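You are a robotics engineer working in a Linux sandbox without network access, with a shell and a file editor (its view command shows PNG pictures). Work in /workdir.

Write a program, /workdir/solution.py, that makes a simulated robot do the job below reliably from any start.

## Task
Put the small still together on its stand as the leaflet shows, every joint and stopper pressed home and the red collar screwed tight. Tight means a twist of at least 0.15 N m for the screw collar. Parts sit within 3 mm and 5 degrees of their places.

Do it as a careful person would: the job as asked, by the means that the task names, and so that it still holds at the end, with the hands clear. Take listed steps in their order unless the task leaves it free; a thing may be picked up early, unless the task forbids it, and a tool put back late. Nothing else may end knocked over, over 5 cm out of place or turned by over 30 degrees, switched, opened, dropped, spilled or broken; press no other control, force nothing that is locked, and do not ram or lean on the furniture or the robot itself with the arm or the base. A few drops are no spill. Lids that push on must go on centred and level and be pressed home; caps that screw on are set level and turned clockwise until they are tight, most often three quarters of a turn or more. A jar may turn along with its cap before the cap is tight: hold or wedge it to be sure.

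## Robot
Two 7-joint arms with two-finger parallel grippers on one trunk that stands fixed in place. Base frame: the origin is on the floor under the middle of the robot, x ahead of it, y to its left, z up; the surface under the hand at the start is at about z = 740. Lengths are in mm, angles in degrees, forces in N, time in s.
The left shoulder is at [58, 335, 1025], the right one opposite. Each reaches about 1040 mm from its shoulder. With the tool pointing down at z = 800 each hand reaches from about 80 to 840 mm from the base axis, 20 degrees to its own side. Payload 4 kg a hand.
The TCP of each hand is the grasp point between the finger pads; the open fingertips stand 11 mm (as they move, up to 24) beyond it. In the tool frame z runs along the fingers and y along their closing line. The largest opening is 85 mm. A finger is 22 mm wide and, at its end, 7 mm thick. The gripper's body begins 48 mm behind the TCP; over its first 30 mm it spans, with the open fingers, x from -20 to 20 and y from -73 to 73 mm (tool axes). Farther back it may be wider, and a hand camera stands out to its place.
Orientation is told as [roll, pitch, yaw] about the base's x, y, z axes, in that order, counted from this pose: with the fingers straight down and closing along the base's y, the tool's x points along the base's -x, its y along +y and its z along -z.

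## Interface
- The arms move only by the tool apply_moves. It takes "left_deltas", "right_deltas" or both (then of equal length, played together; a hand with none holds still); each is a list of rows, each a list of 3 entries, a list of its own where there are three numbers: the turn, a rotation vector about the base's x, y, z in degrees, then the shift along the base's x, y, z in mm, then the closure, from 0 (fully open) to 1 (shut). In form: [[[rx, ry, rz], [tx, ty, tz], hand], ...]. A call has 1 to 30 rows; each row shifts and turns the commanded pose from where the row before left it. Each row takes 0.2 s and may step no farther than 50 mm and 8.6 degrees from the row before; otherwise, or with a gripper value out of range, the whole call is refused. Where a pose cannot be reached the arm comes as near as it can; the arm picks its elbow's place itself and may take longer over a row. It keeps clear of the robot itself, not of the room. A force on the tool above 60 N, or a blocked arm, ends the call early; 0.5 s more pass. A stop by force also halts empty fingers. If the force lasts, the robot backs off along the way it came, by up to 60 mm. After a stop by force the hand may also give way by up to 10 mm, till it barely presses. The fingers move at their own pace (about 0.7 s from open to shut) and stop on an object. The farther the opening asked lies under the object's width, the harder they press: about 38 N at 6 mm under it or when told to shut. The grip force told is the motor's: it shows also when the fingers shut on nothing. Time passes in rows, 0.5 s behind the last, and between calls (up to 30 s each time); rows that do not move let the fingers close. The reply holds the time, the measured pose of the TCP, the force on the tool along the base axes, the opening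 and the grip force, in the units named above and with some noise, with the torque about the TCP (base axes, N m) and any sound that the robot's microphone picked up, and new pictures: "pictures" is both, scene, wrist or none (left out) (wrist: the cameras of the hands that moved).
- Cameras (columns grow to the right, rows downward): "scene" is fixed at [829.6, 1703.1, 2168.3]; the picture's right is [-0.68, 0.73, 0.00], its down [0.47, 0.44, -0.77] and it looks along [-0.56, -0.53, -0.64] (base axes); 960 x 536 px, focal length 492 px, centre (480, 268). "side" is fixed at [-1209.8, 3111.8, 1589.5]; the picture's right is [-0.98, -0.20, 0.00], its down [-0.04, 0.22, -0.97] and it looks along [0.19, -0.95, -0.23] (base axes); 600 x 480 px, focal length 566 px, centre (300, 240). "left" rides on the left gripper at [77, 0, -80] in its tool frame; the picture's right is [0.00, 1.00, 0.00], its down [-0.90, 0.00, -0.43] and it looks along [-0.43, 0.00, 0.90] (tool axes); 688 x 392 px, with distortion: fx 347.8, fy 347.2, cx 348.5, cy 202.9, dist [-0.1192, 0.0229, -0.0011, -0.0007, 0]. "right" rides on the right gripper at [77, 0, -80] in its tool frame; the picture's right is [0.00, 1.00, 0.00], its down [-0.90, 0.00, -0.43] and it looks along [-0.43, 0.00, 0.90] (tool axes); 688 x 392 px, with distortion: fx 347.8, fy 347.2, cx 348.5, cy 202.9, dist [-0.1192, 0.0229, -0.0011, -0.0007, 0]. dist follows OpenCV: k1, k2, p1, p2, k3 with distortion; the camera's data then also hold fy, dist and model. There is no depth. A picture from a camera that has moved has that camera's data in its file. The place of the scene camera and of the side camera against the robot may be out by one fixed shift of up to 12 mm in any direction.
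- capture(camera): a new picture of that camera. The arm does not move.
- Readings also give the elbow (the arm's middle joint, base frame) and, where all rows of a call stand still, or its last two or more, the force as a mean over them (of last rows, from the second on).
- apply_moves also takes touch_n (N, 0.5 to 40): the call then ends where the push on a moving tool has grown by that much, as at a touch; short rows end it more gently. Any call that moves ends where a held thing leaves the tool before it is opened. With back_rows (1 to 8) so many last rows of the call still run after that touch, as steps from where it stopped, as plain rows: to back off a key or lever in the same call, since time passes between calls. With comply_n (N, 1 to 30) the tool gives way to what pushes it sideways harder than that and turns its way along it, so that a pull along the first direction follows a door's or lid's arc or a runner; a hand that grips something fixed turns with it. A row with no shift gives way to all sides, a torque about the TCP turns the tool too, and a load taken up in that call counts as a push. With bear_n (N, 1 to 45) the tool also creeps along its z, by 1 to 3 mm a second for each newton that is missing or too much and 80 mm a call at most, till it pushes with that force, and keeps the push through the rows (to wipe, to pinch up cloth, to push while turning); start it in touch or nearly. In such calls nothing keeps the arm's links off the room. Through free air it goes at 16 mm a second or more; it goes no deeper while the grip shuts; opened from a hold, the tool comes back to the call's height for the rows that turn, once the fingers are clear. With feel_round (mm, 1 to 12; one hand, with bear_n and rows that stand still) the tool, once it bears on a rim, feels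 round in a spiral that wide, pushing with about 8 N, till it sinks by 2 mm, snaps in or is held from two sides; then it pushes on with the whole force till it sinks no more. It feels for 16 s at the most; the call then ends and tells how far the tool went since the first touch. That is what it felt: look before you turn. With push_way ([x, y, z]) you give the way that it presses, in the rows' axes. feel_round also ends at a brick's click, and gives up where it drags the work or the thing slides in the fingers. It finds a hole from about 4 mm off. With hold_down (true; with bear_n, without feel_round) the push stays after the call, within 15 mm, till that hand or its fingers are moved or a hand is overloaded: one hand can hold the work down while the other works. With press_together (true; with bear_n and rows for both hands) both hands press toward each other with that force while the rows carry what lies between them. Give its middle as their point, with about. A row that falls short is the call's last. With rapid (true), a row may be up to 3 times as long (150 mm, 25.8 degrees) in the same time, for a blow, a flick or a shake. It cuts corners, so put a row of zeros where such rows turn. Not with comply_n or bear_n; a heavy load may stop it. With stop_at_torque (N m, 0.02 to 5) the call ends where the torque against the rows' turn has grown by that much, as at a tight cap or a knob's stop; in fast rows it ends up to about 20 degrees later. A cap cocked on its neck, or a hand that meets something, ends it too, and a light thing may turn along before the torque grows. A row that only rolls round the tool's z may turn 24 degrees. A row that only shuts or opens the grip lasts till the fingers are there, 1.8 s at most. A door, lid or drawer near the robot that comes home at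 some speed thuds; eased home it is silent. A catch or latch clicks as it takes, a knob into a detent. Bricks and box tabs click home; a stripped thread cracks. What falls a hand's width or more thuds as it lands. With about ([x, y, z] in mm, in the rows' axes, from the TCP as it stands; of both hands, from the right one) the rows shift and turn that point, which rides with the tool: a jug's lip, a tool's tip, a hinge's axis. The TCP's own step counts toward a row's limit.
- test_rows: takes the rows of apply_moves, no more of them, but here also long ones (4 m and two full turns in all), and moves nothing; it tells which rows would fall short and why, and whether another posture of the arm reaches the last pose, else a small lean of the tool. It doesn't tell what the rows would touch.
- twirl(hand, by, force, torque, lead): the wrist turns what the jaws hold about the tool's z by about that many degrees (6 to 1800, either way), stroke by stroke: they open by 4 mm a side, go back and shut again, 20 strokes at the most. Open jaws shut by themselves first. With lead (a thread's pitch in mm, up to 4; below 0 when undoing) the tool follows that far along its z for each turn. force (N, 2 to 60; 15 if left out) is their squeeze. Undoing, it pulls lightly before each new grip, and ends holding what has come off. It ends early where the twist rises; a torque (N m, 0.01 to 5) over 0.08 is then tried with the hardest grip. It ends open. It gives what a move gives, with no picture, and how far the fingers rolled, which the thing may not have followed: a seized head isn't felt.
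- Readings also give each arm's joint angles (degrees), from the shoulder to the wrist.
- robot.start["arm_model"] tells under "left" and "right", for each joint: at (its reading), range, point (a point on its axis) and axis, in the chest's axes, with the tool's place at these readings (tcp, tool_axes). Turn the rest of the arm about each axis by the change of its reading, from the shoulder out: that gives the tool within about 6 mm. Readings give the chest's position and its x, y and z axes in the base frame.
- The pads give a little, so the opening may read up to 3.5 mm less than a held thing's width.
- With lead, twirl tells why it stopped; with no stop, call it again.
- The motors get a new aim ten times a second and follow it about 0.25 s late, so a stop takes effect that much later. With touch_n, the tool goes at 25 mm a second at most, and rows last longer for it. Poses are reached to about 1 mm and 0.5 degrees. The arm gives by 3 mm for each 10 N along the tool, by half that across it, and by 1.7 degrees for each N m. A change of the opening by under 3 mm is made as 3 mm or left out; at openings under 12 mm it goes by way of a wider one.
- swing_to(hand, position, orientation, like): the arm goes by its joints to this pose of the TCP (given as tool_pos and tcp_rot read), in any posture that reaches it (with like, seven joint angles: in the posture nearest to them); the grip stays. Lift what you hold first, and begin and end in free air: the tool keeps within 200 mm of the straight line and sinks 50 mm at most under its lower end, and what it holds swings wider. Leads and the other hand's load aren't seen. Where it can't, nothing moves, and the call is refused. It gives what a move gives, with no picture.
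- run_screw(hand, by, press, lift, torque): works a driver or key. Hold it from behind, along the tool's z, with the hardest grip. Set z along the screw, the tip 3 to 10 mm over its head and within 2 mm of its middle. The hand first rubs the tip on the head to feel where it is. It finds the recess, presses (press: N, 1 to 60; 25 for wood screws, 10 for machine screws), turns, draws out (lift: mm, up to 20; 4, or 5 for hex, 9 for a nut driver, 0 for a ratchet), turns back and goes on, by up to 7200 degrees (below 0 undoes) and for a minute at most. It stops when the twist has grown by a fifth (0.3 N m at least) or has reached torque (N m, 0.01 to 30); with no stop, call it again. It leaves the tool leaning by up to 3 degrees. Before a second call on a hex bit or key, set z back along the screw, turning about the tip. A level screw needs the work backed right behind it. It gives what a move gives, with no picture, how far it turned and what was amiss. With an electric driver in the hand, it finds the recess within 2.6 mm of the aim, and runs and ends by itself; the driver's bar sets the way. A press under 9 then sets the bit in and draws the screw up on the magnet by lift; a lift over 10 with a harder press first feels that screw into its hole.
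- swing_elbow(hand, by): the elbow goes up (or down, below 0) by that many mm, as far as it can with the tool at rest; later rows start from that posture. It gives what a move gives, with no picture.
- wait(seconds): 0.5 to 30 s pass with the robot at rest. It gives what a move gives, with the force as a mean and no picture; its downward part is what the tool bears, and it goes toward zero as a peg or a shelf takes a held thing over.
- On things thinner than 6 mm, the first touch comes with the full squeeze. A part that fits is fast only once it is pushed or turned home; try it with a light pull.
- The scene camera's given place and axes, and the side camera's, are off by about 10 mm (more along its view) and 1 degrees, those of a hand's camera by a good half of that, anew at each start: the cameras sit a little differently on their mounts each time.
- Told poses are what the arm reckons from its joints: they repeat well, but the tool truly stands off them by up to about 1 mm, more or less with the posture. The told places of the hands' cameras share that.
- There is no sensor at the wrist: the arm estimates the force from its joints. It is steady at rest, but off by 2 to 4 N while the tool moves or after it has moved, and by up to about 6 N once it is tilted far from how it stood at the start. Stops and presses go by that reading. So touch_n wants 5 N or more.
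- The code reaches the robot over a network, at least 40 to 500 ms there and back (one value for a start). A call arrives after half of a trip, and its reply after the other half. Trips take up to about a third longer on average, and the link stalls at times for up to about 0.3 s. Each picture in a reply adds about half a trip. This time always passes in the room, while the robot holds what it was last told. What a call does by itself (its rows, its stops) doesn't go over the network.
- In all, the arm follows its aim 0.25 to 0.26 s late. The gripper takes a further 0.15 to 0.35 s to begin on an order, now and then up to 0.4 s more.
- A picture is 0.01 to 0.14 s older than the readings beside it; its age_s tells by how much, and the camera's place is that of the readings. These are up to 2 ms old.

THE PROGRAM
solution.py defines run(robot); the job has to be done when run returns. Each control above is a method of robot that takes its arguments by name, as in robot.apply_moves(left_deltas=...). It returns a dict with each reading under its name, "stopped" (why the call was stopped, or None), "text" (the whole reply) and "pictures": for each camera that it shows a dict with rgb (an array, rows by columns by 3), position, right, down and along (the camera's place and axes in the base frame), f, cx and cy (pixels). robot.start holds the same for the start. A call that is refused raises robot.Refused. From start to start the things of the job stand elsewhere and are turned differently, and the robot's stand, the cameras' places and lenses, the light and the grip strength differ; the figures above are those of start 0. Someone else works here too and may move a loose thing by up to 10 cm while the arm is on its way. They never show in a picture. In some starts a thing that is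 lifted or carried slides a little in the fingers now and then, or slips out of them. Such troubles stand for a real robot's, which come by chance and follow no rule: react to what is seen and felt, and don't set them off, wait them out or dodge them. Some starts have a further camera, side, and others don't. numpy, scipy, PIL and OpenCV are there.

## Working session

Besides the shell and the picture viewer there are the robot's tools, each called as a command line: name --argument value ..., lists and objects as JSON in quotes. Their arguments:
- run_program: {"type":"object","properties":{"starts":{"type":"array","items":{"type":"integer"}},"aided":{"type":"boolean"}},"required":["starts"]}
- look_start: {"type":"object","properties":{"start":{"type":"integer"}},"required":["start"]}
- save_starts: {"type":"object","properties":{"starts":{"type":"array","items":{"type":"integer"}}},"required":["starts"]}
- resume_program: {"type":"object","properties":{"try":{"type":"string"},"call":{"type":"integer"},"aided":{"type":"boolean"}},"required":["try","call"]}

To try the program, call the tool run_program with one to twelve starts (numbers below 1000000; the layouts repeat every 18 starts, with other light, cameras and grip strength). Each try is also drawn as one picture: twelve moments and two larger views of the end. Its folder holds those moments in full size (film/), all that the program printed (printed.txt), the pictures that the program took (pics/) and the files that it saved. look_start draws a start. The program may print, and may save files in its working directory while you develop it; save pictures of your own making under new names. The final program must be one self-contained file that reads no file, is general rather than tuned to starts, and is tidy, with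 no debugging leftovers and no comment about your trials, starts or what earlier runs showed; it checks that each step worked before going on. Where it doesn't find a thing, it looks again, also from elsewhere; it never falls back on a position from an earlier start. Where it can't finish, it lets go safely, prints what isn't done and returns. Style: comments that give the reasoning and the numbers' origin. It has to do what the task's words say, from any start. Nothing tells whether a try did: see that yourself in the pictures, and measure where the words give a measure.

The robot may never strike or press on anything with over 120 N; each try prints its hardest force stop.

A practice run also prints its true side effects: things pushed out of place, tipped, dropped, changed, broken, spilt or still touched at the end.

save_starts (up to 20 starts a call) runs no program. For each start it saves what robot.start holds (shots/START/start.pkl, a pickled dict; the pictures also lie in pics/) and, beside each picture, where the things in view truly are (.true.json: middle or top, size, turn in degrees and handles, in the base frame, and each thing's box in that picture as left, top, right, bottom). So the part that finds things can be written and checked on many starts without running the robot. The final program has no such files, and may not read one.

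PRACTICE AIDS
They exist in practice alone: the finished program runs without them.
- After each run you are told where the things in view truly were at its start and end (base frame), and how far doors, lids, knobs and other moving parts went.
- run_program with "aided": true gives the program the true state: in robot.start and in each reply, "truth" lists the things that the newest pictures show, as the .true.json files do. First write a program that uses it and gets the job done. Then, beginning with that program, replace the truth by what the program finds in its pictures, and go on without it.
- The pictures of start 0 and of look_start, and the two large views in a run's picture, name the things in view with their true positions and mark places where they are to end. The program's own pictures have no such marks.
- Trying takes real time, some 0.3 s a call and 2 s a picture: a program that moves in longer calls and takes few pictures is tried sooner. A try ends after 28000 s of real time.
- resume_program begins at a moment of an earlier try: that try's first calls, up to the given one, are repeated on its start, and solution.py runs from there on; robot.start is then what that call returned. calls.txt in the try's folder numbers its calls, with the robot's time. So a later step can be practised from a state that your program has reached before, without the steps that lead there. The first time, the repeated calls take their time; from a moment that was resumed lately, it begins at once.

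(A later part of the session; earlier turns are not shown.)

```bash
cd /workdir; sed -n 1,350p src/i_job.py
```

```text
# ---------------------------------------------------------------- handling a part

STANDING = ("heating block", "cork mat", "flask", "cooling block", "receiver", "sleeve", "bridge", "stopper", "plug", "bush", "collar")
TOUCH = 6.0  # N; the force is reckoned from the joints, so a lighter touch can't be told


def upright(T):
    """The pose with the same origin and heading whose z is straight up."""
    return pose(frame(Z, T[:3, 0]), T[:3, 3])


class Handler(Bench):
    """Takes parts up, carries them and puts them down on the table."""

    def __init__(self, robot):
        super().__init__(robot)
        self.shunned = []  # tool poses from which a try has failed
        self.inspected = None  # the part that a close look has just found

    def planner(self, name, things=None, arms=None):
        return Planner(name, arms or self.arms, self.room, things or self.things(name), self.shunned)

    def free_spots(self, name):
        """Two places on either side where a part and a hand have most room, within easy reach."""
        grid = np.array([(x, y, self.table + 10) for x in range(340, 661, 20) for y in range(-480, 481, 20)])
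        stand = self.places["stand"][:3, 3]
        room = np.minimum(self.things(name).distance(grid), np.minimum(grid[:, 0] - stand[0] + 320, grid[:, 1] - stand[1] + 560))
        worth, spots = np.minimum(room, 150) - np.hypot(grid[:, 0] - 460, np.abs(grid[:, 1]) - 260) / 8, []
        for side in (1, -1, 1, -1):
            spots.append(grid[np.argmax(np.where(side * grid[:, 1] > 0, worth, -np.inf))] * (1, 1, 0))
            worth[np.linalg.norm(grid[:, :2] - spots[-1][:2], axis=1) < 120] = -1e3
        return np.array(spots)

    def spread(self, name, rest):
        """The free places on the table for a part in that rest, turned all ways, and their costs."""
        turned = spin(np.arange(0, 360, 30.0)) @ shifted(rest, -carry(rest, [PARTS[name].middle])[0] * (1, 1, 0))
        places = shifted(turned[:, None], self.free_spots(name)).reshape(-1, 4, 4)
        room = room_for(part_balls(name), places, self.things(name))
        return places[room > 15], (40 - room[room > 15]) / 25

    def table_places(self, name, T, count=1):
        """Sets of poses in which a part that is now at T can be left on the table, each with their costs:
        standing, and in so many of the ways of lying that are nearest to T."""
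        rests = usual_rests(name, self.table)
        lying = sorted((rest for rest in rests[1:] if rest[2, 2] < 0.5), key=lambda rest: -rest[2, :3] @ T[2, :3])
        sets = [self.spread(name, rest) for rest in ([rests[name == "bridge"]] if name in STANDING else []) + lying[:count]]
        return [(places, cost + 0.5 * (places[0, 2, 2] > 0.5 and bool(lying))) for places, cost in sets if len(places)]

    def pick(self, name, move):
        """Takes the part, after making sure that it is still there, and lifts it."""
        arm, grasp, views = move.arm, move.grasp, []
        self.shunned.append(self.places[name] @ grasp.T)
        arm.set_gap(grasp.opening)
        self.go(arm, pick_way(self.places[name] @ grasp.T))
        start = arm.T
        try:
            for back in (14, 0):
                views.append(self.view(arm))
                T, score = self.measure(name, self.places[name], views, doubt(1, 4, 3, 1))
                say("  seen", score, carry(T, [PARTS[name].middle]) - carry(self.places[name], [PARTS[name].middle]), off(name, T))
                # Glass seen along its axis shows little; then the close look's place is kept.
                if score > 0.35:
                    self.places[name] = at_rest(name, T, self.table)
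                elif score < 0.08 or back and self.inspected != name:
                    raise Trouble(f"the {name} isn't where it was")
                # A tilted arm may feel a touch where there is none, so only the third one counts.
                T = self.places[name] @ grasp.T @ pose(p=-back * Z)
                if all(arm.move(T, step=5 if back else 2, touch=10) for _ in range(3)):
                    raise Trouble(f"the hand met something on its way to the {name}")
            arm.set_gap(max(0, grasp.width - SQUEEZE[name]))
            say("  grip", arm.gap, grasp.width, arm.force)
            if not -6 < arm.gap - grasp.width < 3 or arm.squeeze < 2:
                raise Trouble(f"the fingers didn't get hold of the {name}")
        except Trouble:
            arm.set_gap(grasp.opening)
            arm.move(start, step=8)
            self.inspect(name)
            self.inspected = name
            raise
        # The fingers push the part to the middle between them.
        grip = inverse(arm.T) @ self.places.pop(name)
        arm.holds, arm.grip, self.inspected = name, shifted(grip, -(grip @ grasp.T)[1, 3] * Y), None
        self.shunned.pop()
        arm.move(shifted(arm.T, BACK * Z), step=8)

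    def in_hand(self, arm, own, views):
        """Measures how the part sits in the fingers, which it may have slid through, and tells whether it
        was seen. The hand's own view helps to tell what has happened; the other hand's give the place."""
        name, grasp, T = arm.holds, inverse(arm.grip), arm.T @ arm.grip
        axes, roll = block_diag(arm.T[:3, :3], arm.T[:3, :3]), np.append(T[:3, 2], NONE) * np.radians(4) * (name in BRANCHED)

        def sure(*spread):
            spread = axes @ np.diag(np.append(np.radians(spread[:3]), spread[3:]) ** 2) @ axes.T
            return np.linalg.inv(spread + np.outer(roll, roll))
        rolls = spin(np.array([0, 5, -5.0] if name in ("adaptor", "condenser") else [0.0]))
        found, score = self.measure(name, T, [own, *views], sure(0.25, 0.4, 0.25, 2, 2, 2), rolls)
        # Between flat pads a part can turn about their closing line and slide along them, and little else.
        slides = [NONE, 7 * X, -7 * X, 7 * Z, -7 * Z] if score < 0.45 else [NONE]
        if score < 0.25:
            slides += list(np.outer((14, 21, 28), unit(-arm.T[2, :3] * (1, 0, 1))))
        tries = np.array([grasp @ pose(turn(angle * Y), slide) @ arm.grip for angle in (0, 6, -6, 14, -14) for slide in slides])
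        slid, slid_score = self.measure(name, T, [own, *views], sure(1, 5, 1, 4, 2, 4), (tries[:, None] @ rolls).reshape(-1, 4, 4))
        say("  held", score, twist(found, T, NONE) * np.repeat([57.3, 1], 3), slid_score, twist(slid, T, NONE) * np.repeat([57.3, 1], 3))
        # A part with few edges in sight can seem to fit a little better when askew, so that has to be a good fit.
        if slid_score > score + 0.06 and (slid_score > 0.45 or score < 0.25):
            found, score = slid, slid_score
        refit = self.measure(name, found, views, sure(0.25, 0.4, 0.25, 2, 2, 2))
        found, score = refit if refit[1] > 0.25 else (found, score)
        say("  ->", score, off(name, found))
        # The fingers hide so much of the bush that, but for a good fit, its place is known better from the pick.
        if score > (0.55 if name == "bush" else 0.25):
            arm.grip = inverse(arm.T) @ found
        return score > 0.25 or name == "bush"

    def bring(self, arm, goals, rise, first=None):
        """Carries the held part to rise above first, or else above the best of the goals that the hand
        can get to as it now holds it. Gives the pose taken."""
        held = Grasps(inverse(arm.grip)[None], np.array([arm.gap]), np.array([arm.gap + 6]), np.zeros(1))
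        costs = self.planner(arm.holds, arms=[arm]).costs(held, goals)[0, 0]
        others = [goals[k] for k in np.argsort(costs)[:6] if np.isfinite(costs[k])]
        for goal in others if first is None else [first, *others]:
            with contextlib.suppress(NoWay):
                self.go(arm, place_way(goal @ held.T[0], rise))
                return goal
        raise NoWay(f"the {arm.holds} can't be brought to its place")

    def lower(self, arm, T, lowest=-3.0, step=1.0):
        """Goes down till it touches or is lowest above T; gives how far above T it then is."""
        arm.move(shifted(T, lowest * Z), step, TOUCH)
        say("  low", arm.T[2, 3] - T[2, 3], arm.force)
        return arm.T[2, 3] - T[2, 3]

    def release(self, arm, opening):
        """Opens the fingers and draws them back. What load was left on them makes the arm spring as they
        open, which is taken back first."""
        T = arm.T
        arm.set_gap(opening)
        if np.linalg.norm(arm.T[:3, 3] - T[:3, 3]) > 0.7:
            arm.move(T)
        arm.back_off(self.world(arm))

    def let_go(self, arm, name, opening):
        self.places[name], arm.holds = arm.T @ arm.grip, None
        self.release(arm, opening)

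    def put_down(self, arm, move=None):
        """Leaves the held part on the table, at the move's goal if there is one."""
        name, sets = arm.holds, self.table_places(arm.holds, arm.T @ arm.grip, 4)
        try:
            goal = self.bring(arm, np.concatenate([np.zeros((0, 4, 4)), *(places for places, _ in sets)]), HOVER + 10, move and move.goal)
        except NoWay:
            # Then it is set down as it hangs under the hand, and may topple.
            down = pose(turn(np.outer(np.arange(0, 360, 45.0), Z))[:, None] @ TOOL_DOWN, self.free_spots(name))
            reach = (arm.balls()[:, 2] + arm.balls()[:, 3]).max()
            goal = self.bring(arm, shifted(down.reshape(-1, 4, 4), (self.table + reach + 2) * Z) @ arm.grip, HOVER + 10)
        self.in_hand(arm, self.view(arm), self.look(arm.other, carry(arm.T @ arm.grip, PARTS[name].marks), 2, name))
        T = goal @ inverse(arm.grip)
        arm.settle(shifted(T, 15 * Z))
        self.lower(arm, T)
        self.let_go(arm, name, move.grasp.opening if move else arm.gap + 10)
        self.places[name] = goal

    def way_aside(self, name, things=None):
        """The cheapest Move that takes a part to a free place on the table, or None. Where there is
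        no other, it is left there the same way up as it is now."""
        planner, T, best = self.planner(name, things), self.places[name], None
        for places, cost in self.table_places(name, T):
            best = planner.move(T, places, HOVER, cost, best.cost if best else 16.0) or best
        if not best:
            places, cost = self.spread(name, shifted(T, (self.table - carry(T, PARTS[name].hull)[:, 2].min()) * Z))
            best = planner.move(T, places, HOVER, cost) if len(places) else None
        return best

    def set_aside(self, names):
        """Moves the first of these parts that can be moved, and tells whether there was one."""
        for name in names:
            if move := self.way_aside(name):
                say("aside", name, move.arm.side, move.cost, move.goal[:3, 3])
                self.pick(name, move)
                self.put_down(move.arm, move)
                return True
        return False

    def near(self, name, poses, within):
        """The other loose parts that come so near to this one at any of the poses, the nearest first."""
        room = {other: room_for(part_balls(name), poses, PARTS[other].solids.at(self.places[other]), 200).min()
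                for other in self.loose() if other != name}
        return sorted((other for other in room if room[other] < within), key=room.get)


# ---------------------------------------------------------------- building the still

IN_STILL = doubt(0.2, 1, 2, 1.5)  # a part that stands in the still, as the other hand's camera sees it
TOWER = ("receiver", "adaptor", "condenser", "drying tube")  # joined to each other, but loose in their block
ASIDES = np.array([NONE, *(1.3 * level(np.arange(0, 360, 90.0)))])  # a cone finds its socket from 1.5 mm off
TIGHT = 0.3  # N m; twice what the task asks, since the torque is only reckoned from the joints
PITCH = 2.4  # the collar sinks by 7.5 mm in a little over three turns


class Job(Handler):
    """Fits the parts in the leaflet's order. A part is fitted once it has been let go of in its place, and
    home once that has been heard, felt or seen."""

    def __init__(self, robot):
        super().__init__(robot)
        self.unfound, self.home, self.placer = set(), set(), self.arms[0]  # placer: the arm last at the still
        self.screwed = 0.0  # how far the collar has been turned

    def seat(self, step):
        """The part's pose in the finished still."""
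        base = self.places["stand"] if step.base == "stand" else self.seat(next(s for s in STEPS if s.name == step.base))
        return pose(turn((step.yaw or 0) * Z), carry(base, [step.seat])[0])

    def goals(self, step):
        """The poses in which the fingers may let go of the part, and their costs. The adaptor may go in any
        way round, since the receiver can be turned with it afterwards; the condenser has to match it."""
        angles = np.arange(0, 360 if step.yaw is None or step.name == "adaptor" else 1, 15.0)
        if step.name == "condenser":
            angles += heading(self.places["adaptor"][:3, 0]) + 90
        return shifted(self.seat(step), step.short * Z) @ spin(angles), (step.name == "adaptor") * np.sqrt(np.abs(wrap(angles)) / 45)

    def cornered(self):
        """The loose parts near the stand that a hand could hardly get at once the still has grown."""
        places, names = dict(self.places), []
        for step in STEPS:
            if step.name in self.loose():
                things = Solids.union(SHAPES[name].solids.at(T) for name, T in places.items() if name != step.name)
                off_stand = carry(inverse(places["stand"]) @ places[step.name], PARTS[step.name].marks)
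                if np.abs(off_stand[:, 1]).min() < 240 and off_stand[:, 0].max() > -150:
                    later, now = self.way_aside(step.name, things), self.way_aside(step.name)
                    say("  cornered?", step.name, now and now.cost, later and later.cost)
                    if now and (not later or later.cost > max(6, now.cost + 2.5)):
                        names.append(step.name)
            places[step.name] = self.seat(step)
        return names

    def plan(self, step):
        """The next Move for this step, or None, and whether it brings the part to its seat. Where no one
        grasp serves well at both ends, the part stops over on the table."""
        name, rise = step.name, step.depth - step.short + HOVER
        planner, T, (goals, dislike) = self.planner(name), self.places[name], self.goals(step)
        best = direct = planner.move(T, goals, rise, dislike)
        if not direct or direct.cost > 6:
            for places, cost in self.table_places(name, T):
                best = planner.by_way_of(T, places, cost + 2.5, goals, rise, best.cost if best else 25.0) or best
        return best, best is direct

    def pieces(self, names, T):
        """The rods of these parts, in the frame T."""
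        return [replace(r, **dict(zip("ab", carry(inverse(T) @ self.places[name], [r.a, r.b])))) for name in names for r in PARTS[name].rods]

    def tower_foot(self):
        """The frame of the cold tower: the middle of its foot, with x toward the side arm."""
        return pose(self.places["adaptor"][:3, :3], self.places["receiver"][:3, 3])

    def move_tower(self, foot):
        change = foot @ inverse(self.tower_foot())
        self.places.update({name: change @ self.places[name] for name in TOWER if name in self.fitted})

    def sight_tower(self, views):
        """Measures how the cold tower is turned and how it leans; its block leaves it 5 degrees for that."""
        names, foot = [name for name in TOWER if name in self.fitted], self.tower_foot()
        tries = pose(turn(list(itertools.product((0, 2, -2), (0, 2, -2, 4), (0, 6, -6)))))
        found, score = best_fit(Shape(self.pieces(names, foot)), foot, views, doubt(1.5, 4, 2, 1.5), self.screens(*names), tries)
        if score > 0.3:
            self.move_tower(found)
        say("  tower", score, heading(found[:3, 0]), angle_between(found[:3, 2], Z), off(names[-1], self.places[names[-1]]))
        return score > 0.3

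    def sight_side_arm(self, views):
        """What stands on the side arm tells the tower's heading best, but has too few edges to count in the
        fit of the whole; so it is fitted by itself."""
        names, foot = [name for name in TOWER if name in self.fitted], self.tower_foot()
        side = Shape([r for r in self.pieces(names, foot) if min(r.a[0], r.b[0]) > 40])
        found, score = best_fit(side, foot, views, doubt(0.2, 1, 3, 0.7), self.screens(*names), spin(np.arange(-9, 10, 3.0)))
        if score > 0.3:
            self.move_tower(foot @ spin(heading(carry(inverse(foot) @ found, [side.middle])[0])))
        say("  side arm", score, heading(self.tower_foot()[:3, 0]), TRUTH.get("vent adaptor", {}).get("yaw"))

    def mouth(self, base, point, views):
        """Where the views show this point of the base, or None. All joined pieces right under it count,
        since the mouth itself may be clear glass."""
        shape, T, names = SHAPES[base], self.places[base], [base]
        if base not in PLAY:
            T, point = T @ pose(p=point), NONE
            under = {name: [r for r in self.pieces([name], T) if np.abs([r.a[:2], r.b[:2]]).max() < 5 and r.b[2] > -80]
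                     for name in self.fitted if name not in PLAY}
            shape, names = Shape(sum(under.values(), [])), [name for name in under if under[name]]
        found, score = best_fit(shape, T, views, doubt(0.02, 0.2, 2, 1) if base == "stand" else IN_STILL, self.screens(*names), pose(p=3 * ASIDES))
        say("  mouth", score, (carry(found, [point]) - carry(T, [point]))[0])
        return carry(found, [point])[0] if score > 0.3 else None

    def line_up(self, arm, step, goal):
        """Has the other hand's camera look at the held part and the mouths under it from two sides, so that
        its own errors are the same for both. Gives the tool's pose with the part on its seat, and the base's mouth."""
        name, views, own = step.name, [], self.view(arm)
        mouths, anchor = [(step.base, step.seat + step.depth * Z)], step.depth * Z
        if name == "bridge":
            mouths, anchor = [*mouths, ("column", PARTS["column"].marks[-1])], anchor + HOT_TIP
        for lowest in (25, 15):
            points = [carry(self.places[base], [point])[0] - 15 * Z for base, point in mouths]
            views += self.look(arm.other, [*points, *carry(arm.T @ arm.grip, PARTS[name].marks)], 2, name, *dict(mouths), lowest=lowest)
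            if name == "bridge":
                self.sight_tower(views)
            found = [self.mouth(base, point, views) for base, point in mouths]
            if self.in_hand(arm, own, views) and all(point is not None for point in found):
                R = (goal if name in BRANCHED else upright(arm.T @ arm.grip))[:3, :3]
                return pose(R, found[-1] - R @ anchor) @ inverse(arm.grip), found[0]
        raise Trouble(f"the {name} and its seat can't be made out")

    def hook(self, arm, seated, mouth):
        """The drying tube makes the cold tower lean. So the bridge is tipped by 6 degrees, which lets its cold
        cone go 8 mm into that tower while the hot one stays 4.5 mm over the column, and draws the tower
        upright. Gives the tool's pose for that, or None if the cone didn't go in."""
        bridge = seated @ arm.grip
        R = turn(-6 * bridge[:3, 1]) @ bridge[:3, :3]
        for aside in ASIDES:
            T = pose(R, mouth + aside - 8 * Z) @ inverse(arm.grip)
            arm.settle(shifted(T, 12 * Z))
            if self.lower(arm, T, 0) < 2.5:
                return pose(R, carry(bridge, [HOT_TIP])[0] + (21 + 4.5) * Z - R @ HOT_TIP) @ inverse(arm.grip)
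            arm.move(shifted(T, 12 * Z), step=2)
        return None

    def enter(self, arm, step, seated, start):
        """Lowers the held part from start and presses it home, if it is a joint. Tells whether it is in;
        where it has landed on the rim, it goes back."""
        snaps = arm.snaps
        arm.settle(start)
        # The bridge's cones have to go halfway in without a touch; else one of them is beside its socket.
        if step.name != "bridge" or self.lower(arm, seated, 12) < 13.2:
            left = self.lower(arm, seated, step.short - 3, 1 if step.depth < 50 else 2)
            if step.press and left < step.depth - 1.7 and arm.snaps == snaps:
                arm.press(step.press, max(left, 1) + 3)
                left = arm.T[2, 3] - seated[2, 3]
            if arm.snaps > snaps:
                self.home.add(step.name)
            if step.name in self.home or left < step.depth * (0.25 if step.name == "bridge" else 0.5 if step.press or step.depth < 16 else 0.75):
                return True
        arm.move(start, step=2)
        return False

    def insert(self, arm, step, goal):
        """Puts the held part on its seat. Where it lands on the rim instead, it tries the spots round about,
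        and then looks again and tries spots farther out."""
        for asides in (ASIDES, 2 * ASIDES, 2 * ASIDES @ turn(45 * Z)):
            (seated, mouth), inside = self.line_up(arm, step, goal), False
            try:
```

```bash
cd /workdir; sed -n 351,700p src/i_job.py
```

```text
                arm.settle(shifted(seated, np.clip(arm.T[2, 3] - seated[2, 3], step.depth + 4, step.depth + HOVER) * Z))
                start = self.hook(arm, seated, mouth) if step.name == "bridge" else shifted(seated, (step.depth + 4) * Z)
                inside = start is not None and any(self.enter(arm, step, shifted(seated, aside), shifted(start, aside)) for aside in asides)
            finally:
                if not inside:
                    arm.move(shifted(arm.T, max(0, seated[2, 3] + step.depth + HOVER - arm.T[2, 3]) * Z), step=5)
            if inside:
                return
        self.shunned.append(seated)
        raise Trouble(f"the {step.name} doesn't go onto its seat")

    def add(self, step, move):
        """Carries the held part to the still and leaves it in its place."""
        name, arm = step.name, move.arm
        goal = self.bring(arm, self.goals(step)[0], step.depth - step.short + HOVER, move.goal)
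        try:
            self.insert(arm, step, goal)
        except Trouble as trouble:
            # A part that slips out right over its seat most likely lands there, and is checked like any other.
            say("!!", trouble)
            if arm.holds:
                raise
        self.fitted.append(name)
        self.let_go(arm, name, move.grasp.opening)
        self.places[name] = pose(upright(self.places[name])[:3, :3], self.seat(step)[:3, 3])
        if name == "bridge":
            self.move_tower(upright(self.tower_foot()))
        self.placer = arm

    def over(self, point, gap, opening, tilts, angle=0.0, shun_right=0.0):
        """Brings a hand over that point of the still, with room to turn by angle about it. Gives its arm,
        and the tool's pose with the middle between the fingertips at the point."""
        R = (turn(np.outer(np.arange(0, 360, 15.0), Z))[:, None] @ turn(np.outer(tilts, Y)) @ TOOL_DOWN).reshape(-1, 3, 3)
        T, arms = pose(R, point - fingertip(gap) * R[:, :, 2]), self.arms
        turns = pose(p=point) @ spin(np.linspace(0, angle, 1 + int(np.ceil(abs(angle) / 15)))) @ pose(p=-point)
        # The top of the still is near the end of an upright hand's reach; there the way down has to be short.
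        T, rise = np.tile(T, (2, 1, 1)), np.repeat([28, 10], len(T))
        ways = np.concatenate([shifted(T[:, None], np.multiply.outer(np.outer(rise, (1, 0.4)), Z)), turns @ T[:, None]], 1)
        # What the hand holds turns with it, so on that way only the column can be in its way.
        room = np.minimum(room_for(hand_balls(opening), ways[:, :3], self.things(), 20).min(1) + 3,
                          room_for(hand_balls(opening), ways[:, 2:], PARTS["column"].solids.at(self.places["column"]), 20).min(1))
        cost = np.where(room > 1, (20 - room) / 8 + 20 * tilt_cost(T[:, 2, 2]) + 2 * (rise < 28), np.inf)
        found = [arm.reach(ways, Solids.union([self.room, self.things()])) for arm in arms]
        costs = np.array([cost + strain + np.abs(q - arm.q).max(1) / 100 + shun_right * (arm.sign < 0) for arm, (q, strain) in zip(arms, found)])
        a, k = np.unravel_index(np.argmin(costs), costs.shape)
        say("  over", arms[a].side, costs[a, k], angle_between(T[k, :3, 2], -Z), room[k])
        if not np.isfinite(costs[a, k]):
            raise NoWay("no hand can get over that part of the still")
        arms[a].set_gap(opening)
        self.go(arms[a], ways[k])
        return arms[a], T[k]

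    def face_tower(self):
        """Turns the cold tower by its top socket toward where the side arm points away from the hot one.
        Tells whether it was seen to stand so already."""
        names, foot = [name for name in TOWER if name in self.fitted], self.tower_foot()
        top = PARTS[names[:3][-1]].rods[2].b
        points = np.concatenate([carry(self.places[name], PARTS[name].marks) for name in names[1:]])
        views = self.look(self.placer.other, points, 2, *names)
        if not self.sight_tower(views):
            raise Trouble("the cold tower can't be made out")
        self.sight_side_arm(views)
        angle = wrap(-90 - heading(self.tower_foot()[:3, 0]))
        if abs(angle) < 2.5:
            return True
        leaning = carry(self.places[names[:3][-1]], [top])[0]
        point = np.append(foot[:2, 3], leaning[2] - 14)
        opening = 38 + 2 * np.linalg.norm(leaning[:2] - point[:2])
        arm, T = self.over(point, 24.6, opening, (0,), angle)
        arm.settle(T)
        arm.set_gap(10)
        for share in (0.5, 1):
            arm.move(T @ spin(-share * angle), step=9)
        self.move_tower(self.tower_foot() @ spin(angle))
        self.release(arm, opening)
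        self.placer = arm
        return False

    def locate(self, step):
        """Looks for a fitted part on its seat, on the way down to it or cocked in its mouth. Gives its pose, or None."""
        name, T, shape = step.name, self.places[step.name], PARTS[step.name]
        high, sure = pose(p=np.outer(np.arange(0, min(step.depth, 30) + 1, 5.0), Z)), doubt(1.5, 3, 2, 2)
        found, score = self.measure(name, T, [self.view(self.placer)], sure, high)
        say("  after", score, found[:3, 3] - T[:3, 3], angle_between(found[:3, 2], Z), off(name, found))
        # From above, a height is hard to tell, and a cocked bush looks much like a level one.
        if score < 0.45 or found[2, 3] - T[2, 3] > 4 or name == "bush":
            views = self.look(self.placer.other, carry(T, shape.marks), 3, name, step.base)
            aside = self.measure(name, T, views, sure, high)
            # From one of these tilts to the next, the part's corners move by 3 mm, which the fit can bridge.
            tilts = np.degrees(np.arange(3.0, 10, 3) / np.linalg.norm(shape.hull - shape.middle, axis=1).max())
            R = turn(np.multiply.outer(tilts, level(np.arange(0, 360, 45.0)))).reshape(-1, 3, 3)
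            # A wide part that has missed its peg leans away from it.
            away = np.multiply.outer((0, 8, 16) if name in SQUAT else (0,), unit(R[:, :, 2] * (1, 1, 0)) + Z / 4)
            cocked = self.measure(name, T, views, ASKEW, pose(R, 5.5 * Z - 3 * R[:, :, 2] + away).reshape(-1, 4, 4))
            say("  after", aside[1], aside[0][:3, 3] - T[:3, 3], angle_between(aside[0][:3, 2], Z), off(name, aside[0]), cocked[1], angle_between(cocked[0][:3, 2], Z), off(name, cocked[0]))
            aside = cocked if cocked[1] > aside[1] + 0.1 else aside
            found, score = aside if aside[1] > 0.3 else (found, score)
        return found if score > 0.3 else None

    def lost(self, name, T=None):
        """Counts a part that isn't on its seat as loose again, at T if that is known, and gives the Trouble that says so."""
        self.fitted.remove(name)
        if T is None:
            self.inspect(name)
        else:
            self.places[name] = T
        self.inspected = name
        return Trouble(f"the {name} didn't stay in its place")

    def press_on(self, step, T, force, x=0.0):
        """Presses with the fingertips on the top of the leg at x of the part, which is at T or lower. Gives how
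        far above its seat they then felt it to be."""
        top = max((r for r in PARTS[step.name].rods if r.a[0] == r.b[0] == x), key=lambda r: r.b[2])
        gap, point = max(0, 2 * top.rb - 13), carry(T, [top.b])[0]  # the 7 mm thick fingers cover the rim on either side
        arm, tool = self.over(point, gap, gap, (0, 8, -8, 16, -16))
        high = point[2] - carry(self.places[step.name], [top.b])[0, 2]
        tool = shifted(tool, (min(top.rb, 11) * abs(tool[2, 0]) - high) * Z)
        arm.settle(shifted(tool, (high + 10) * Z))
        arm.press(force, max(self.lower(arm, tool, -8), 0) + 4)
        left, self.placer = arm.T[2, 3] - tool[2, 3], arm
        say("  pressed on", left)
        arm.back_off(self.world(arm))
        if left < -6.5:
            raise self.lost(step.name)
        return left

    def take_hold(self, names, arms, others=Solids()):
        """Grips the first of these fitted parts that one of the arms can get at, and gives that arm."""
        for name in names:
            T = self.places[name]
            if move := self.planner(name, Solids.union([self.things(name), others]), arms).move(T, T[None], 0):
                break
        else:
            raise NoWay(f"the {names[0]} can't be held")
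        arm, tool = move.arm, T @ move.grasp.T
        say("  holder", name, arm.side, move.cost, angle_between(tool[:3, 2], -Z), move.grasp.T[:3, 3], move.grasp.width, tool[:3, 1])
        arm.set_gap(move.grasp.opening)
        self.go(arm, pick_way(tool)[:5], make_room=arm.other in arms)
        if not all(arm.move(tool, step=3, touch=10) for _ in range(3)):
            arm.set_gap(max(0, move.grasp.width - SQUEEZE[name]))
        say("  grip", arm.gap, arm.force)
        if abs(arm.gap - move.grasp.width) > 4:
            self.release(arm, move.grasp.opening)
            raise Trouble(f"the fingers didn't get hold of the {name}")
        return arm

    def tighten(self, T):
        """One hand screws the collar at T down, while the other keeps the still from turning along, which would
        tip the cold tower over. Tells whether the collar took the torque twice."""
        point, stops = carry(T, [(0, 0, 4)])[0], 0
        # The bridge is free to be held only from the right.
        arm, tool = self.over(point, 26, 46, (0,), shun_right=10)
        # The turning fingers sweep 60 mm round the point, and the camera 105 mm.
        arm.claim = Solids.union(Solids.cylinder(point + up * Z, point + 400 * Z, radius) for up, radius in ((-8, 60), (85, 105)))
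        # The bridge gives a lever; the column is held by friction alone.
        holder = self.take_hold(("bridge", "column"), [arm.other], Solids.union([arm.solids(), arm.claim]))
        try:
            seen, score = self.measure("collar", T, [self.view(arm)], doubt(0.3, 1, 2, 0.3))
            say("  collar", score, seen[:3, 3] - T[:3, 3], off("collar", seen))
            x, y, top = tool[:3, 3] + (seen - T)[:3, 3] * (score > 0.3) * (1, 1, 0)
            for _ in range(8):
                # Each call leaves the tool a little askew.
                arm.settle(pose(frame(-Z, arm.T[:3, 0]), (x, y, np.clip(arm.T[2, 3], top - 7.5, top))))
                reply = arm.call("twirl", hand=arm.side, by=450, force=25, torque=TIGHT, lead=PITCH)
                arm.closure, self.screwed = 1 - arm.gap / OPEN, self.screwed + abs(reply["fingers rolled"])
                say("  twirl", arm.T[:3, 3] - (x, y, top), reply["fingers rolled"], reply["strokes"], reply["stopped"], arm.other.force)
                stops = stops + 1 if "twist" in (reply["stopped"] or "") else 0
                if stops > 1 and abs(reply["fingers rolled"]) < 45:
                    return True
            return False
        finally:
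            for hand in (arm, holder):
                self.release(hand, min(hand.gap + 10, OPEN))

    def secure(self, step):
        """Does the next thing that a fitted part needs, and tells whether it is all done."""
        name, snaps = step.name, self.placer.snaps
        if name not in self.home:
            T = self.locate(step)
            if T is None and name in (*SQUAT, "gauze", "collar"):
                raise self.lost(name)
            if T is not None and (angle_between(T[:3, 2], Z) > 15 or name in SQUAT and np.linalg.norm((T - self.places[name])[:2, 3]) > 5):
                raise self.lost(name, T)
            # Any other part that doesn't show is felt for.
            T = shifted(self.places[name], max(5, min(step.depth, 20)) * Z) if T is None else T
            left = T[2, 3] - self.places[name][2, 3]
            if name == "collar":
                # A collar that has jammed takes the torque as well; if that comes early, its height is felt.
                home = self.tighten(T) and (self.screwed > 1000 or self.press_on(step, self.places[name], 0) < 1.5)
            elif step.press:
                self.press_on(step, T, 36, SPAN * (name == "bridge"))
                home = self.placer.snaps > snaps
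            else:
                # A slight tilt of the small bush doesn't show, so it is always pressed level.
                home = left < 4 and name != "bush" or self.press_on(step, T, 15) < 2.5
            if not home:
                raise Trouble(f"the {name} isn't home")
            self.home.add(name)
        return name not in ("adaptor", "drying tube") or self.face_tower()

    def nudge(self, names, error, times=1.0):
        """Takes one of these fitted parts, which stand off their places by the pose error, and takes that back
        so many times over."""
        places = dict(self.places)
        self.places.update({name: error @ places[name] for name in names})
        try:
            self.placer = arm = self.take_hold(names, self.arms)
        finally:
            self.places = places
        arm.move(between(arm.T, inverse(error) @ arm.T, times), step=1)
        self.release(arm, arm.gap + 10)

    def true_up(self, slack):
        """Pressing the plug and the stopper home turns the cold tower and draws the whole still toward it, each
        by up to 4 mm. Tells whether both are within about that many mm; else it puts one of them right."""
        steps = [step for step in STEPS if step.name in ("plug", "stopper", "collar")]
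        seats = np.array([self.seat(step) for step in steps])
        views = self.look(self.placer.other, seats[:, :3, 3] + 15 * Z, 3, "plug", "stopper", "collar", "bridge", "drying tube", "thermometer")
        fits = [self.measure(step.name, T, views, IN_STILL, pose(p=3 * ASIDES)) for step, T in zip(steps, seats)]
        say("  still", *(x for step, (T, score), seat in zip(steps, fits, seats) for x in (score, T[:3, 3] - seat[:3, 3], off(step.name, T))))
        if min(score for _, score in fits) < 0.15:
            raise Trouble("the finished still can't be made out")
        plug, stopper, collar = (T[:3, 3] for T, _ in fits)
        drawn, axis = (stopper + collar - seats[1:, :3, 3].sum(0))[1] / 2, pose(p=stopper)
        say("  true up", drawn, (plug - stopper)[0])
        if abs(plug - stopper)[0] > slack:
            self.nudge(("drying tube", "plug"), axis @ spin(heading(plug - stopper) + 90) @ inverse(axis))
        elif abs(drawn) > slack + 0.8:
            # Under its own weight the still settles 1 to 2 mm that way, and it springs back by a third of a push.
            self.nudge(("bridge",), pose(p=drawn * Y), 1.5)
        else:
            return True
        return False

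    def advance(self, step):
        """Does the next thing that brings this step's part nearer to its seat."""
        name = step.name
        for arm in self.arms:
            if arm.holds:
                self.put_down(arm)
        if name in self.missing() or self.missing() - self.unfound:
            self.take_stock(self.survey())
            self.unfound = self.missing()
            if name in self.unfound:
                raise Trouble(f"the {name} wasn't found")
        lifted = shifted(self.places[name], np.outer(np.arange(6, BACK, 4), Z))
        falling = shifted(self.seat(step), np.outer(np.arange(0, step.depth + HOVER, 5), Z))
        if self.set_aside(self.near(name, falling, 6) + self.near(name, lifted, -1)):
            return
        move, final = self.plan(step)
        if not move:
            # In the open there are more ways to take it; else its neighbours have to make room.
            cramped = [name] * bool(room_for(part_balls(name), self.places[name], self.things(name), 90) < 80)
            if not self.set_aside(cramped + self.near(name, np.array([self.places[name], self.seat(step)]), 90)):
                self.inspect(name)
                raise Trouble(f"no way was found to take the {name}")
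            return
        say(name, move.arm.side, final, move.cost, move.goal[:3, 3], heading(move.goal[:3, 0]), "tilts", angle_between((self.places[name] @ move.grasp.T)[:3, 2], -Z), angle_between((move.goal @ move.grasp.T)[:3, 2], -Z))
        self.pick(name, move)
        if final:
            self.add(step, move)
        else:
            self.put_down(move.arm, move)

    def attempt(self, step):
        """Advances a part that isn't fitted. From above, one that lies in or on its seat is hard to tell from the
        part under it; so where it was there, or is nowhere else, a trouble has it sought and felt for there next."""
        name, seat = step.name, self.seat(step)
        there = name in self.places and np.linalg.norm((self.places[name] - seat)[:3, 3]) < 25
        try:
            self.advance(step)
        except Trouble:
            if (there or name in self.unfound) and name not in (*self.fitted, *(arm.holds for arm in self.arms)):
                self.places[name] = seat
                self.fitted.append(name)
            raise

    def do(self, step):
        troubles = []
        for _ in range(16):
            try:
                if step.name not in self.fitted:
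                    self.attempt(step)
                elif self.secure(step):
                    return
            except Trouble as trouble:
                say("!!", trouble)
                troubles.append(trouble)
                if len(troubles) > 6:
                    break
        raise troubles[-1] if troubles else Trouble(f"the {step.name} couldn't be fitted")

    def finish(self):
        # The pictures are good to 1 mm and the still settles back a little, so each try asks for less.
        for slack in (1.5, 1.8, 2.1, 2.5, 3.0):
            with contextlib.suppress(Trouble):
                if self.true_up(slack):
                    return
        raise Trouble("the still wasn't seen to stand true")

    def prepare(self):
        """Takes stock, and moves the parts that would be walled in later."""
        for tries_left in (2, 1, 0):
            try:
                self.get_to_know()
                break
            except Trouble as trouble:
                say("!!", trouble)
                if not tries_left:
                    raise
        for name in self.cornered():
            with contextlib.suppress(Trouble):
                if name in self.places and not any(arm.holds for arm in self.arms):
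                    self.set_aside([name])

    def stand_back(self):
        """Puts down what a hand still holds and takes both hands away from the work."""
        for arm in self.arms:
            for _ in range(3):
                with contextlib.suppress(Trouble):
                    if arm.holds:
                        self.put_down(arm)
                    self.park(arm)
                    break


def run(robot):
    job = Job(robot)
    try:
        job.prepare()
        for step in STEPS:
            job.do(step)
        job.finish()
        print("The still is built.")
    except Trouble as trouble:
        left = [step.name for step in STEPS if step.name not in job.home]
        print(f"Stopped, since {trouble}. Not done: {', '.join([*left, 'setting the still true'])}.")
    finally:
        job.stand_back()
```

```bash
cd /workdir; cat src/h_bench.py
```

```text
# ---------------------------------------------------------------- knowing what is where

AT_REST = doubt(3, 10, 10, 1.5)  # a part that rests as it usually does
ASKEW = doubt(10, 10, 10, 6)  # one that leans on something or lies on top of it
UNMOVED = doubt(0.5, 1, 0.5, 0.5)
MAST = Solids.box((-160, -110, 0), (60, 110, 1700))


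def room_round(stand):
    """The bench with the walls ahead and on the right and the next table on the left. The stand is bolted
    to the bench's middle; these distances from it are measured."""
    boxes = [((-800, -612, -700), (447, 602, 0)), ((-900, -900, -700), (700, -612, 1500)),
             ((447, -900, -700), (700, 900, 1500)), ((-900, 602, -700), (700, 1200, 60))]
    return Solids.union([*(Solids.box(stand + low, stand + high) for low, high in boxes), MAST])


def at_rest(name, T, table):
    """The usual rest that T is near to, at T's place and heading; or T itself if there is none."""
    middle = PARTS[name].middle
    for rest in usual_rests(name, table):
        if name not in BRANCHED:
            # A round part is rolled about its axis till the same side is up.
            rest = rest @ spin(heading(rest[2, :3]) - heading(T[2, :3]))
        off = angle_between(rest[2, :3], T[2, :3])
        if off < 4.5 and abs((carry(T, [middle]) - carry(rest, [middle]))[0, 2]) < 2.5:
            R = turn(off * unit(np.cross(T[:3, :3] @ rest[2, :3], Z))) @ T[:3, :3]
            return pose(R, np.append(carry(T, [middle])[0, :2], carry(rest, [middle])[0, 2]) - R @ middle)
    return T


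class Bench:
    """The two arms and what they know of the things before them."""

    def __init__(self, robot):
        self.arms = [Arm(robot, side) for side in SIDES]
        self.arms[0].other, self.arms[1].other = self.arms[::-1]
        self.places, self.fitted = {}, []
        # Till the stand is found, all that the parts, the leaflet or the wall might take up is avoided.
        self.room = Solids.union([Solids.box((200, -700, 0), (1100, 700, TABLE + 160)), MAST,
                                  Solids.box((880, -330, 0), (1100, 330, TABLE + 270)),
                                  Solids.box((-300, -900, 0), (1100, -490, 2000))])

    @property
    def table(self):
        return self.places["stand"][2, 3]

    def loose(self):
        """The parts that are known to lie about."""
        return [name for name in PARTS if name in self.places and name not in self.fitted]

    def missing(self):
        return PARTS.keys() - self.places.keys()

    def all_places(self):
        """The places of the things that stand and of those that are held."""
        return {**self.places, **{arm.holds: arm.T @ arm.grip for arm in self.arms if arm.holds}}

    def things(self, *without):
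        return Solids.union(SHAPES[name].solids.at(T) for name, T in self.places.items() if name not in without)

    def world(self, arm, *without):
        """All that this arm has to keep clear of."""
        return Solids.union([self.room, self.things(*without), arm.other.solids(), arm.other.claim])

    def screens(self, *without):
        """What may hide a thing's edges; a little smaller than it is, so that what rests on it shows."""
        things = Solids.union(SHAPES[name].opaque.at(T) for name, T in self.all_places().items() if name not in without)
        return Solids(things.T, things.half - 1.5, things.round)

    def view(self, arm):
        view, other = arm.view(), arm.other
        view.other_arm = other.solids(other.holds)
        return view

    def go(self, arm, way, make_room=True):
        """Brings an arm to the first of these poses, in a posture from which it can go through them all,
        and has the other arm make room for that."""
        way, other = np.reshape(way, (-1, 4, 4)), arm.other
        q, cost = arm.reach(way[None], Solids.union([self.room, self.things()]))
        if not np.isfinite(cost[0]):
            raise NoWay(f"the {arm.side} arm can't reach its place")
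        arm.claim = arm.sweep(q[0], way[[0, len(way) // 2, -1]])
        if make_room:
            other.claim = Solids()
            if other.room(other.q, arm.claim) < 40:
                self.park(other)
        try:
            arm.travel(q[0], way[0], self.world(arm))
        except NoWay:
            if not make_room:
                raise
            self.park(other)
            arm.travel(q[0], way[0], self.world(arm))

    def park(self, arm, make_room=True):
        """Takes an arm out of the way, high up on its own side."""
        spots = np.array([(340, 370, 1100), (200, 440, 1130), (520, 430, 1200), (120, 470, 1300)]) * (1, arm.sign, 1)
        T = pose(turn(np.outer(np.arange(0, 360, 45.0), Z))[:, None] @ turn([[0, 0, 0], [0, -30, 0], [0, -20, 0], [0, -70, 0]]) @ TOOL_DOWN, spots)
        T, world = T.reshape(-1, 4, 4), Solids.union([self.room, self.things(), arm.other.solids()])
        q, cost = arm.reach(T[:, None], world)
        cost += np.abs(q - arm.q).max(1) / 40 + np.arange(len(T)) % 4 / 2 + (40 - arm.room(q, world)) / 2
        cost += (40 - arm.room(q, arm.other.claim)) / 2
        try:
            if np.abs(q[np.argmin(cost)] - arm.q).max() > 10:
                arm.travel(q[np.argmin(cost)], T[np.argmin(cost)], world)
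        except NoWay:
            if not make_room:
                raise
            self.park(arm.other, False)
            self.park(arm, False)

    def overlook(self, spots):
        """Pictures straight down on these spots from 410 mm, or from higher up where the still is in the way."""
        views = []
        for arm in self.arms:
            self.park(arm.other)
            for x, y in (spot for spot in spots if (spot[1] > 0) == (arm.sign > 0)):
                high = [pose(frame(-Z, -Y), (x, y, TABLE + up)) @ inverse(arm.eye.mount) for up in (410, 480, 550)]
                for T in (T for T in high if room_for(arm.balls(), T, self.world(arm)) > 15):
                    with contextlib.suppress(NoWay):
                        self.go(arm, T)
                        views.append(self.view(arm))
                        break
        return views

    def survey(self):
        """Pictures of the whole bench; each spot shows in two or more."""
        return self.overlook([(x, side * y) for side in (1, -1)
                              for x, y in ((380, 130), (610, 130), (820, 150), (820, 370), (610, 370), (380, 370))])

    def volume(self, views, low=None, high=None):
        """Sorts the views' pixels by colour, leaving out those of the fixtures that have it themselves."""
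        stand = self.places["stand"][:3, 3]
        for view in views:
            view.classify(Solids.box(stand + (-320, -603, -40), stand + (440, 600, -2)),
                          Solids.union([STAND.solids.at(self.places["stand"]), Solids.box(stand + (215, -215, 0), stand + (420, 215, 260))]))
            for name in FIXTURES.keys() & self.places.keys():
                own = {"stand": ("white", "black"), "leaflet": COLOURS}.get(name, ("brown",))
                view.unknown[view.cover(FIXTURES[name].solids.at(self.places[name]))] |= sum(1 << COLOURS.index(c) for c in own)
        return Volume(views, stand[:2] - (320, 605) if low is None else low, stand[:2] + (445, 605) if high is None else high)

    def get_to_know(self):
        """Finds out how the cameras sit and where the fixtures and the parts are."""
        fingers, self.places = [], {}
        for arm in self.arms:
            self.park(arm)
            arm.eye = Eye()
            for gap in (OPEN, 50, 17, OPEN):
                arm.set_gap(gap)
                fingers.append(arm.view())
            if rough_mount(fingers[-4:]) < 0.3:
                raise Trouble(f"the {arm.side} camera doesn't show its fingers")
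        calibrate(fingers, [])
        views = self.survey()
        for view in views:
            view.classify(Solids.box((330, -480, TABLE - 40), (980, 500, TABLE - 2)), Solids.box((760, -310, TABLE), (1100, 330, TABLE + 260)))
        volume = Volume(views, (300, -400), (760, 400))
        for name, shape in FIXTURES.items():
            found = search(shape, volume, [pose(p=(0, 0, TABLE + 4.5 * (name == "leaflet")))], doubt(0.02, 5, 10, 3),
                           yaws=np.arange(-20, 21, 2.0))
            if not found:
                raise Trouble(f"the {name} wasn't found")
            self.places[name] = found[0][1]
            volume = self.volume(views)
        self.places = dict(zip(FIXTURES, calibrate(fingers + views, [(FIXTURES[name], self.places[name]) for name in FIXTURES])))
        self.room = room_round(self.places["stand"][:3, 3])
        self.take_stock(views, 0.35)

    def fits(self, name, views):
        """How well a part shows at its place, from 0 to 1. One that is there reaches 0.6 to 0.9."""
        return self.measure(name, self.places[name], views, UNMOVED)[1] if name in self.places else 0.0

    def take_stock(self, views, good=0.6):
        """Goes through pictures of the whole bench for the parts that are missing or have moved. One that
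        fits less than good in its usual rests may have fallen, and is sought in all others too."""
        for name in self.loose():
            if self.fits(name, views) < 0.45:
                del self.places[name]
        sought, volume = [name for name in PARTS if name in self.missing()], self.volume(views)
        self.find(sought, volume, usual_rests, AT_REST)
        for name in sorted(sought, key=lambda name: -self.fits(name, views)):
            # With the other parts known, the search isn't led astray by them.
            if self.fits(name, views) < 0.6:
                self.find([name], volume, usual_rests, AT_REST)
            if self.fits(name, views) < good:
                self.find_askew(name, volume)
            if 0 < self.fits(name, views) < 0.6:
                self.inspect(name)

    def find(self, names, volume, rests, sure):
        """Looks for these parts anew, wherever no other thing is known to be."""
        for name in names:
            self.places.pop(name, None)
        candidates = []
        for name in names:
            taken = self.things(*("wide rack", "long rack") * (IN_RACK.get(name, RACK_TOP) < RACK_TOP))
            found = search(PARTS[name], volume, rests(name, self.table), sure, self.screens(), taken)
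            candidates += [(score, name, T) for score, T in found if score > 0.15 and taken.distance(carry(T, PARTS[name].core)).min() > -2]
        for _, name, T in share_out(candidates) if candidates else ():
            self.places[name] = at_rest(name, T, self.table)

    def find_askew(self, name, volume):
        """Tries all odd rests of a part, and takes one that fits clearly better than the place it has."""
        T, score = self.places.get(name), self.fits(name, volume.views)
        self.find([name], volume, odd_rests, ASKEW)
        if T is not None and self.fits(name, volume.views) < score + 0.05:
            self.places[name] = T

    def inspect(self, name):
        """Looks closely for a part within 100 mm of where it was last seen."""
        middle = carry(self.places[name], [PARTS[name].middle])[0]
        arm = self.arms[int(middle[1] < 0)]
        self.park(arm.other)
        views = self.look(arm, middle + 100 * level(np.arange(0, 360, 90.0)), 3, name, lowest=50)
        volume = self.volume(views, middle[:2] - 190, middle[:2] + 190)
        unmoved, score = self.measure(name, self.places[name], views, AT_REST)
        self.find([name], volume, usual_rests, AT_REST)
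        if self.fits(name, views) < 0.55:
            self.find_askew(name, volume)
        if self.fits(name, views) < score - 0.1:
            self.places[name] = at_rest(name, unmoved, self.table)
        if self.fits(name, views) < 0.35:
            self.places.pop(name, None)

    def look(self, arm, points, count, *about, lowest=25):
        """Close pictures of these points on the things named in about, from well different sides."""
        points, views = np.asarray(points, float), []
        middle = (points.min(0) + points.max(0)) / 2
        size = np.linalg.norm(points - middle, axis=1).max()
        bearing, rise, far, roll = (a.ravel() for a in np.meshgrid(
            np.arange(0, 360, 15.0), (lowest, lowest + 15, lowest + 30), max(175, 2.3 * size) * np.array([1, 1.25, 1.55]), (0, 90, 180, 270.0)))
        out = np.cos(np.radians(rise))[:, None] * level(bearing) + np.sin(np.radians(rise))[:, None] * Z
        cameras = pose(frame(-out, np.cross(Z, out)), middle + far[:, None] * out) @ spin(roll)
        tools, world, arm.claim = cameras @ inverse(arm.eye.mount), self.world(arm), Solids()
        # Rays go to a ring round each point; white behind a point makes frosted glass hard to see.
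        ends = (points[:, None] + 9 * level(np.arange(0, 360, 60.0))).reshape(-1, 3)
        eyes = cameras[:, None, :3, 3]
        hidden = Solids.union([self.things(*about), arm.other.solids(*about)]).cross(ends + 12 * unit(eyes - ends), eyes)
        # The things in question hide each other too, where they stand far apart like the two towers.
        own = Solids.union(SHAPES[name].solids.at(T) for name, T in self.all_places().items() if name in about)
        hidden = (hidden | own.cross(ends + 70 * unit(eyes - ends), eyes, grow=4)).mean(1)
        white = Solids.union(FIXTURES[name].solids.at(self.places[name]) for name in ("stand", "leaflet"))
        cost = 8 * hidden + 3 * white.cross(ends, ends + 900 * unit(ends - eyes)).mean(1) + far / 60 + (rise - lowest) / 40
        # The hand stays off the table as far as it can, since a loose part may have been moved.
        room, height = room_for(arm.balls(), tools, world, 45), room_for(arm.balls(), tools, self.room, 100)
        cost += np.where(room > 22, arm.strain(tools) + (45 - room) / 20 + (100 - height) / 30, np.inf)
        while len(views) < count and np.isfinite(cost.min()):
            near = np.linalg.norm(tools[:, :3, 3] - arm.T[:3, 3], axis=1) / 500
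            best = np.argsort(cost + near)[:min(12, np.isfinite(cost).sum())]
            q, strain = arm.reach(tools[best, None], world)
            cost[best] += np.maximum(0, strain - arm.strain(tools[best]))
            k = np.argmin((cost + near)[best] + np.abs(q - arm.q).max(1) / 150)
            if cost[best[k]] < cost.min() + 1.5:
                with contextlib.suppress(NoWay):
                    arm.travel(q[k], tools[best[k]], Solids.union([self.room, self.things(), arm.other.solids()]))
                    views.append(self.view(arm))
                    # The next line of sight should cross this one at 60 to 120 degrees.
                    cost += np.maximum(0, np.abs(out @ out[best[k]]) - 0.5) * 14
                cost[best[k]] = np.inf
        return views

    def measure(self, name, T, views, sure, tries=np.eye(4)[None]):
        """The pose near T that fits the views best and how well it does, from 0 to 1. tries are other
        poses to start from, in the thing's own frame."""
        return best_fit(SHAPES[name], T, views, sure, self.screens(name), tries)
```

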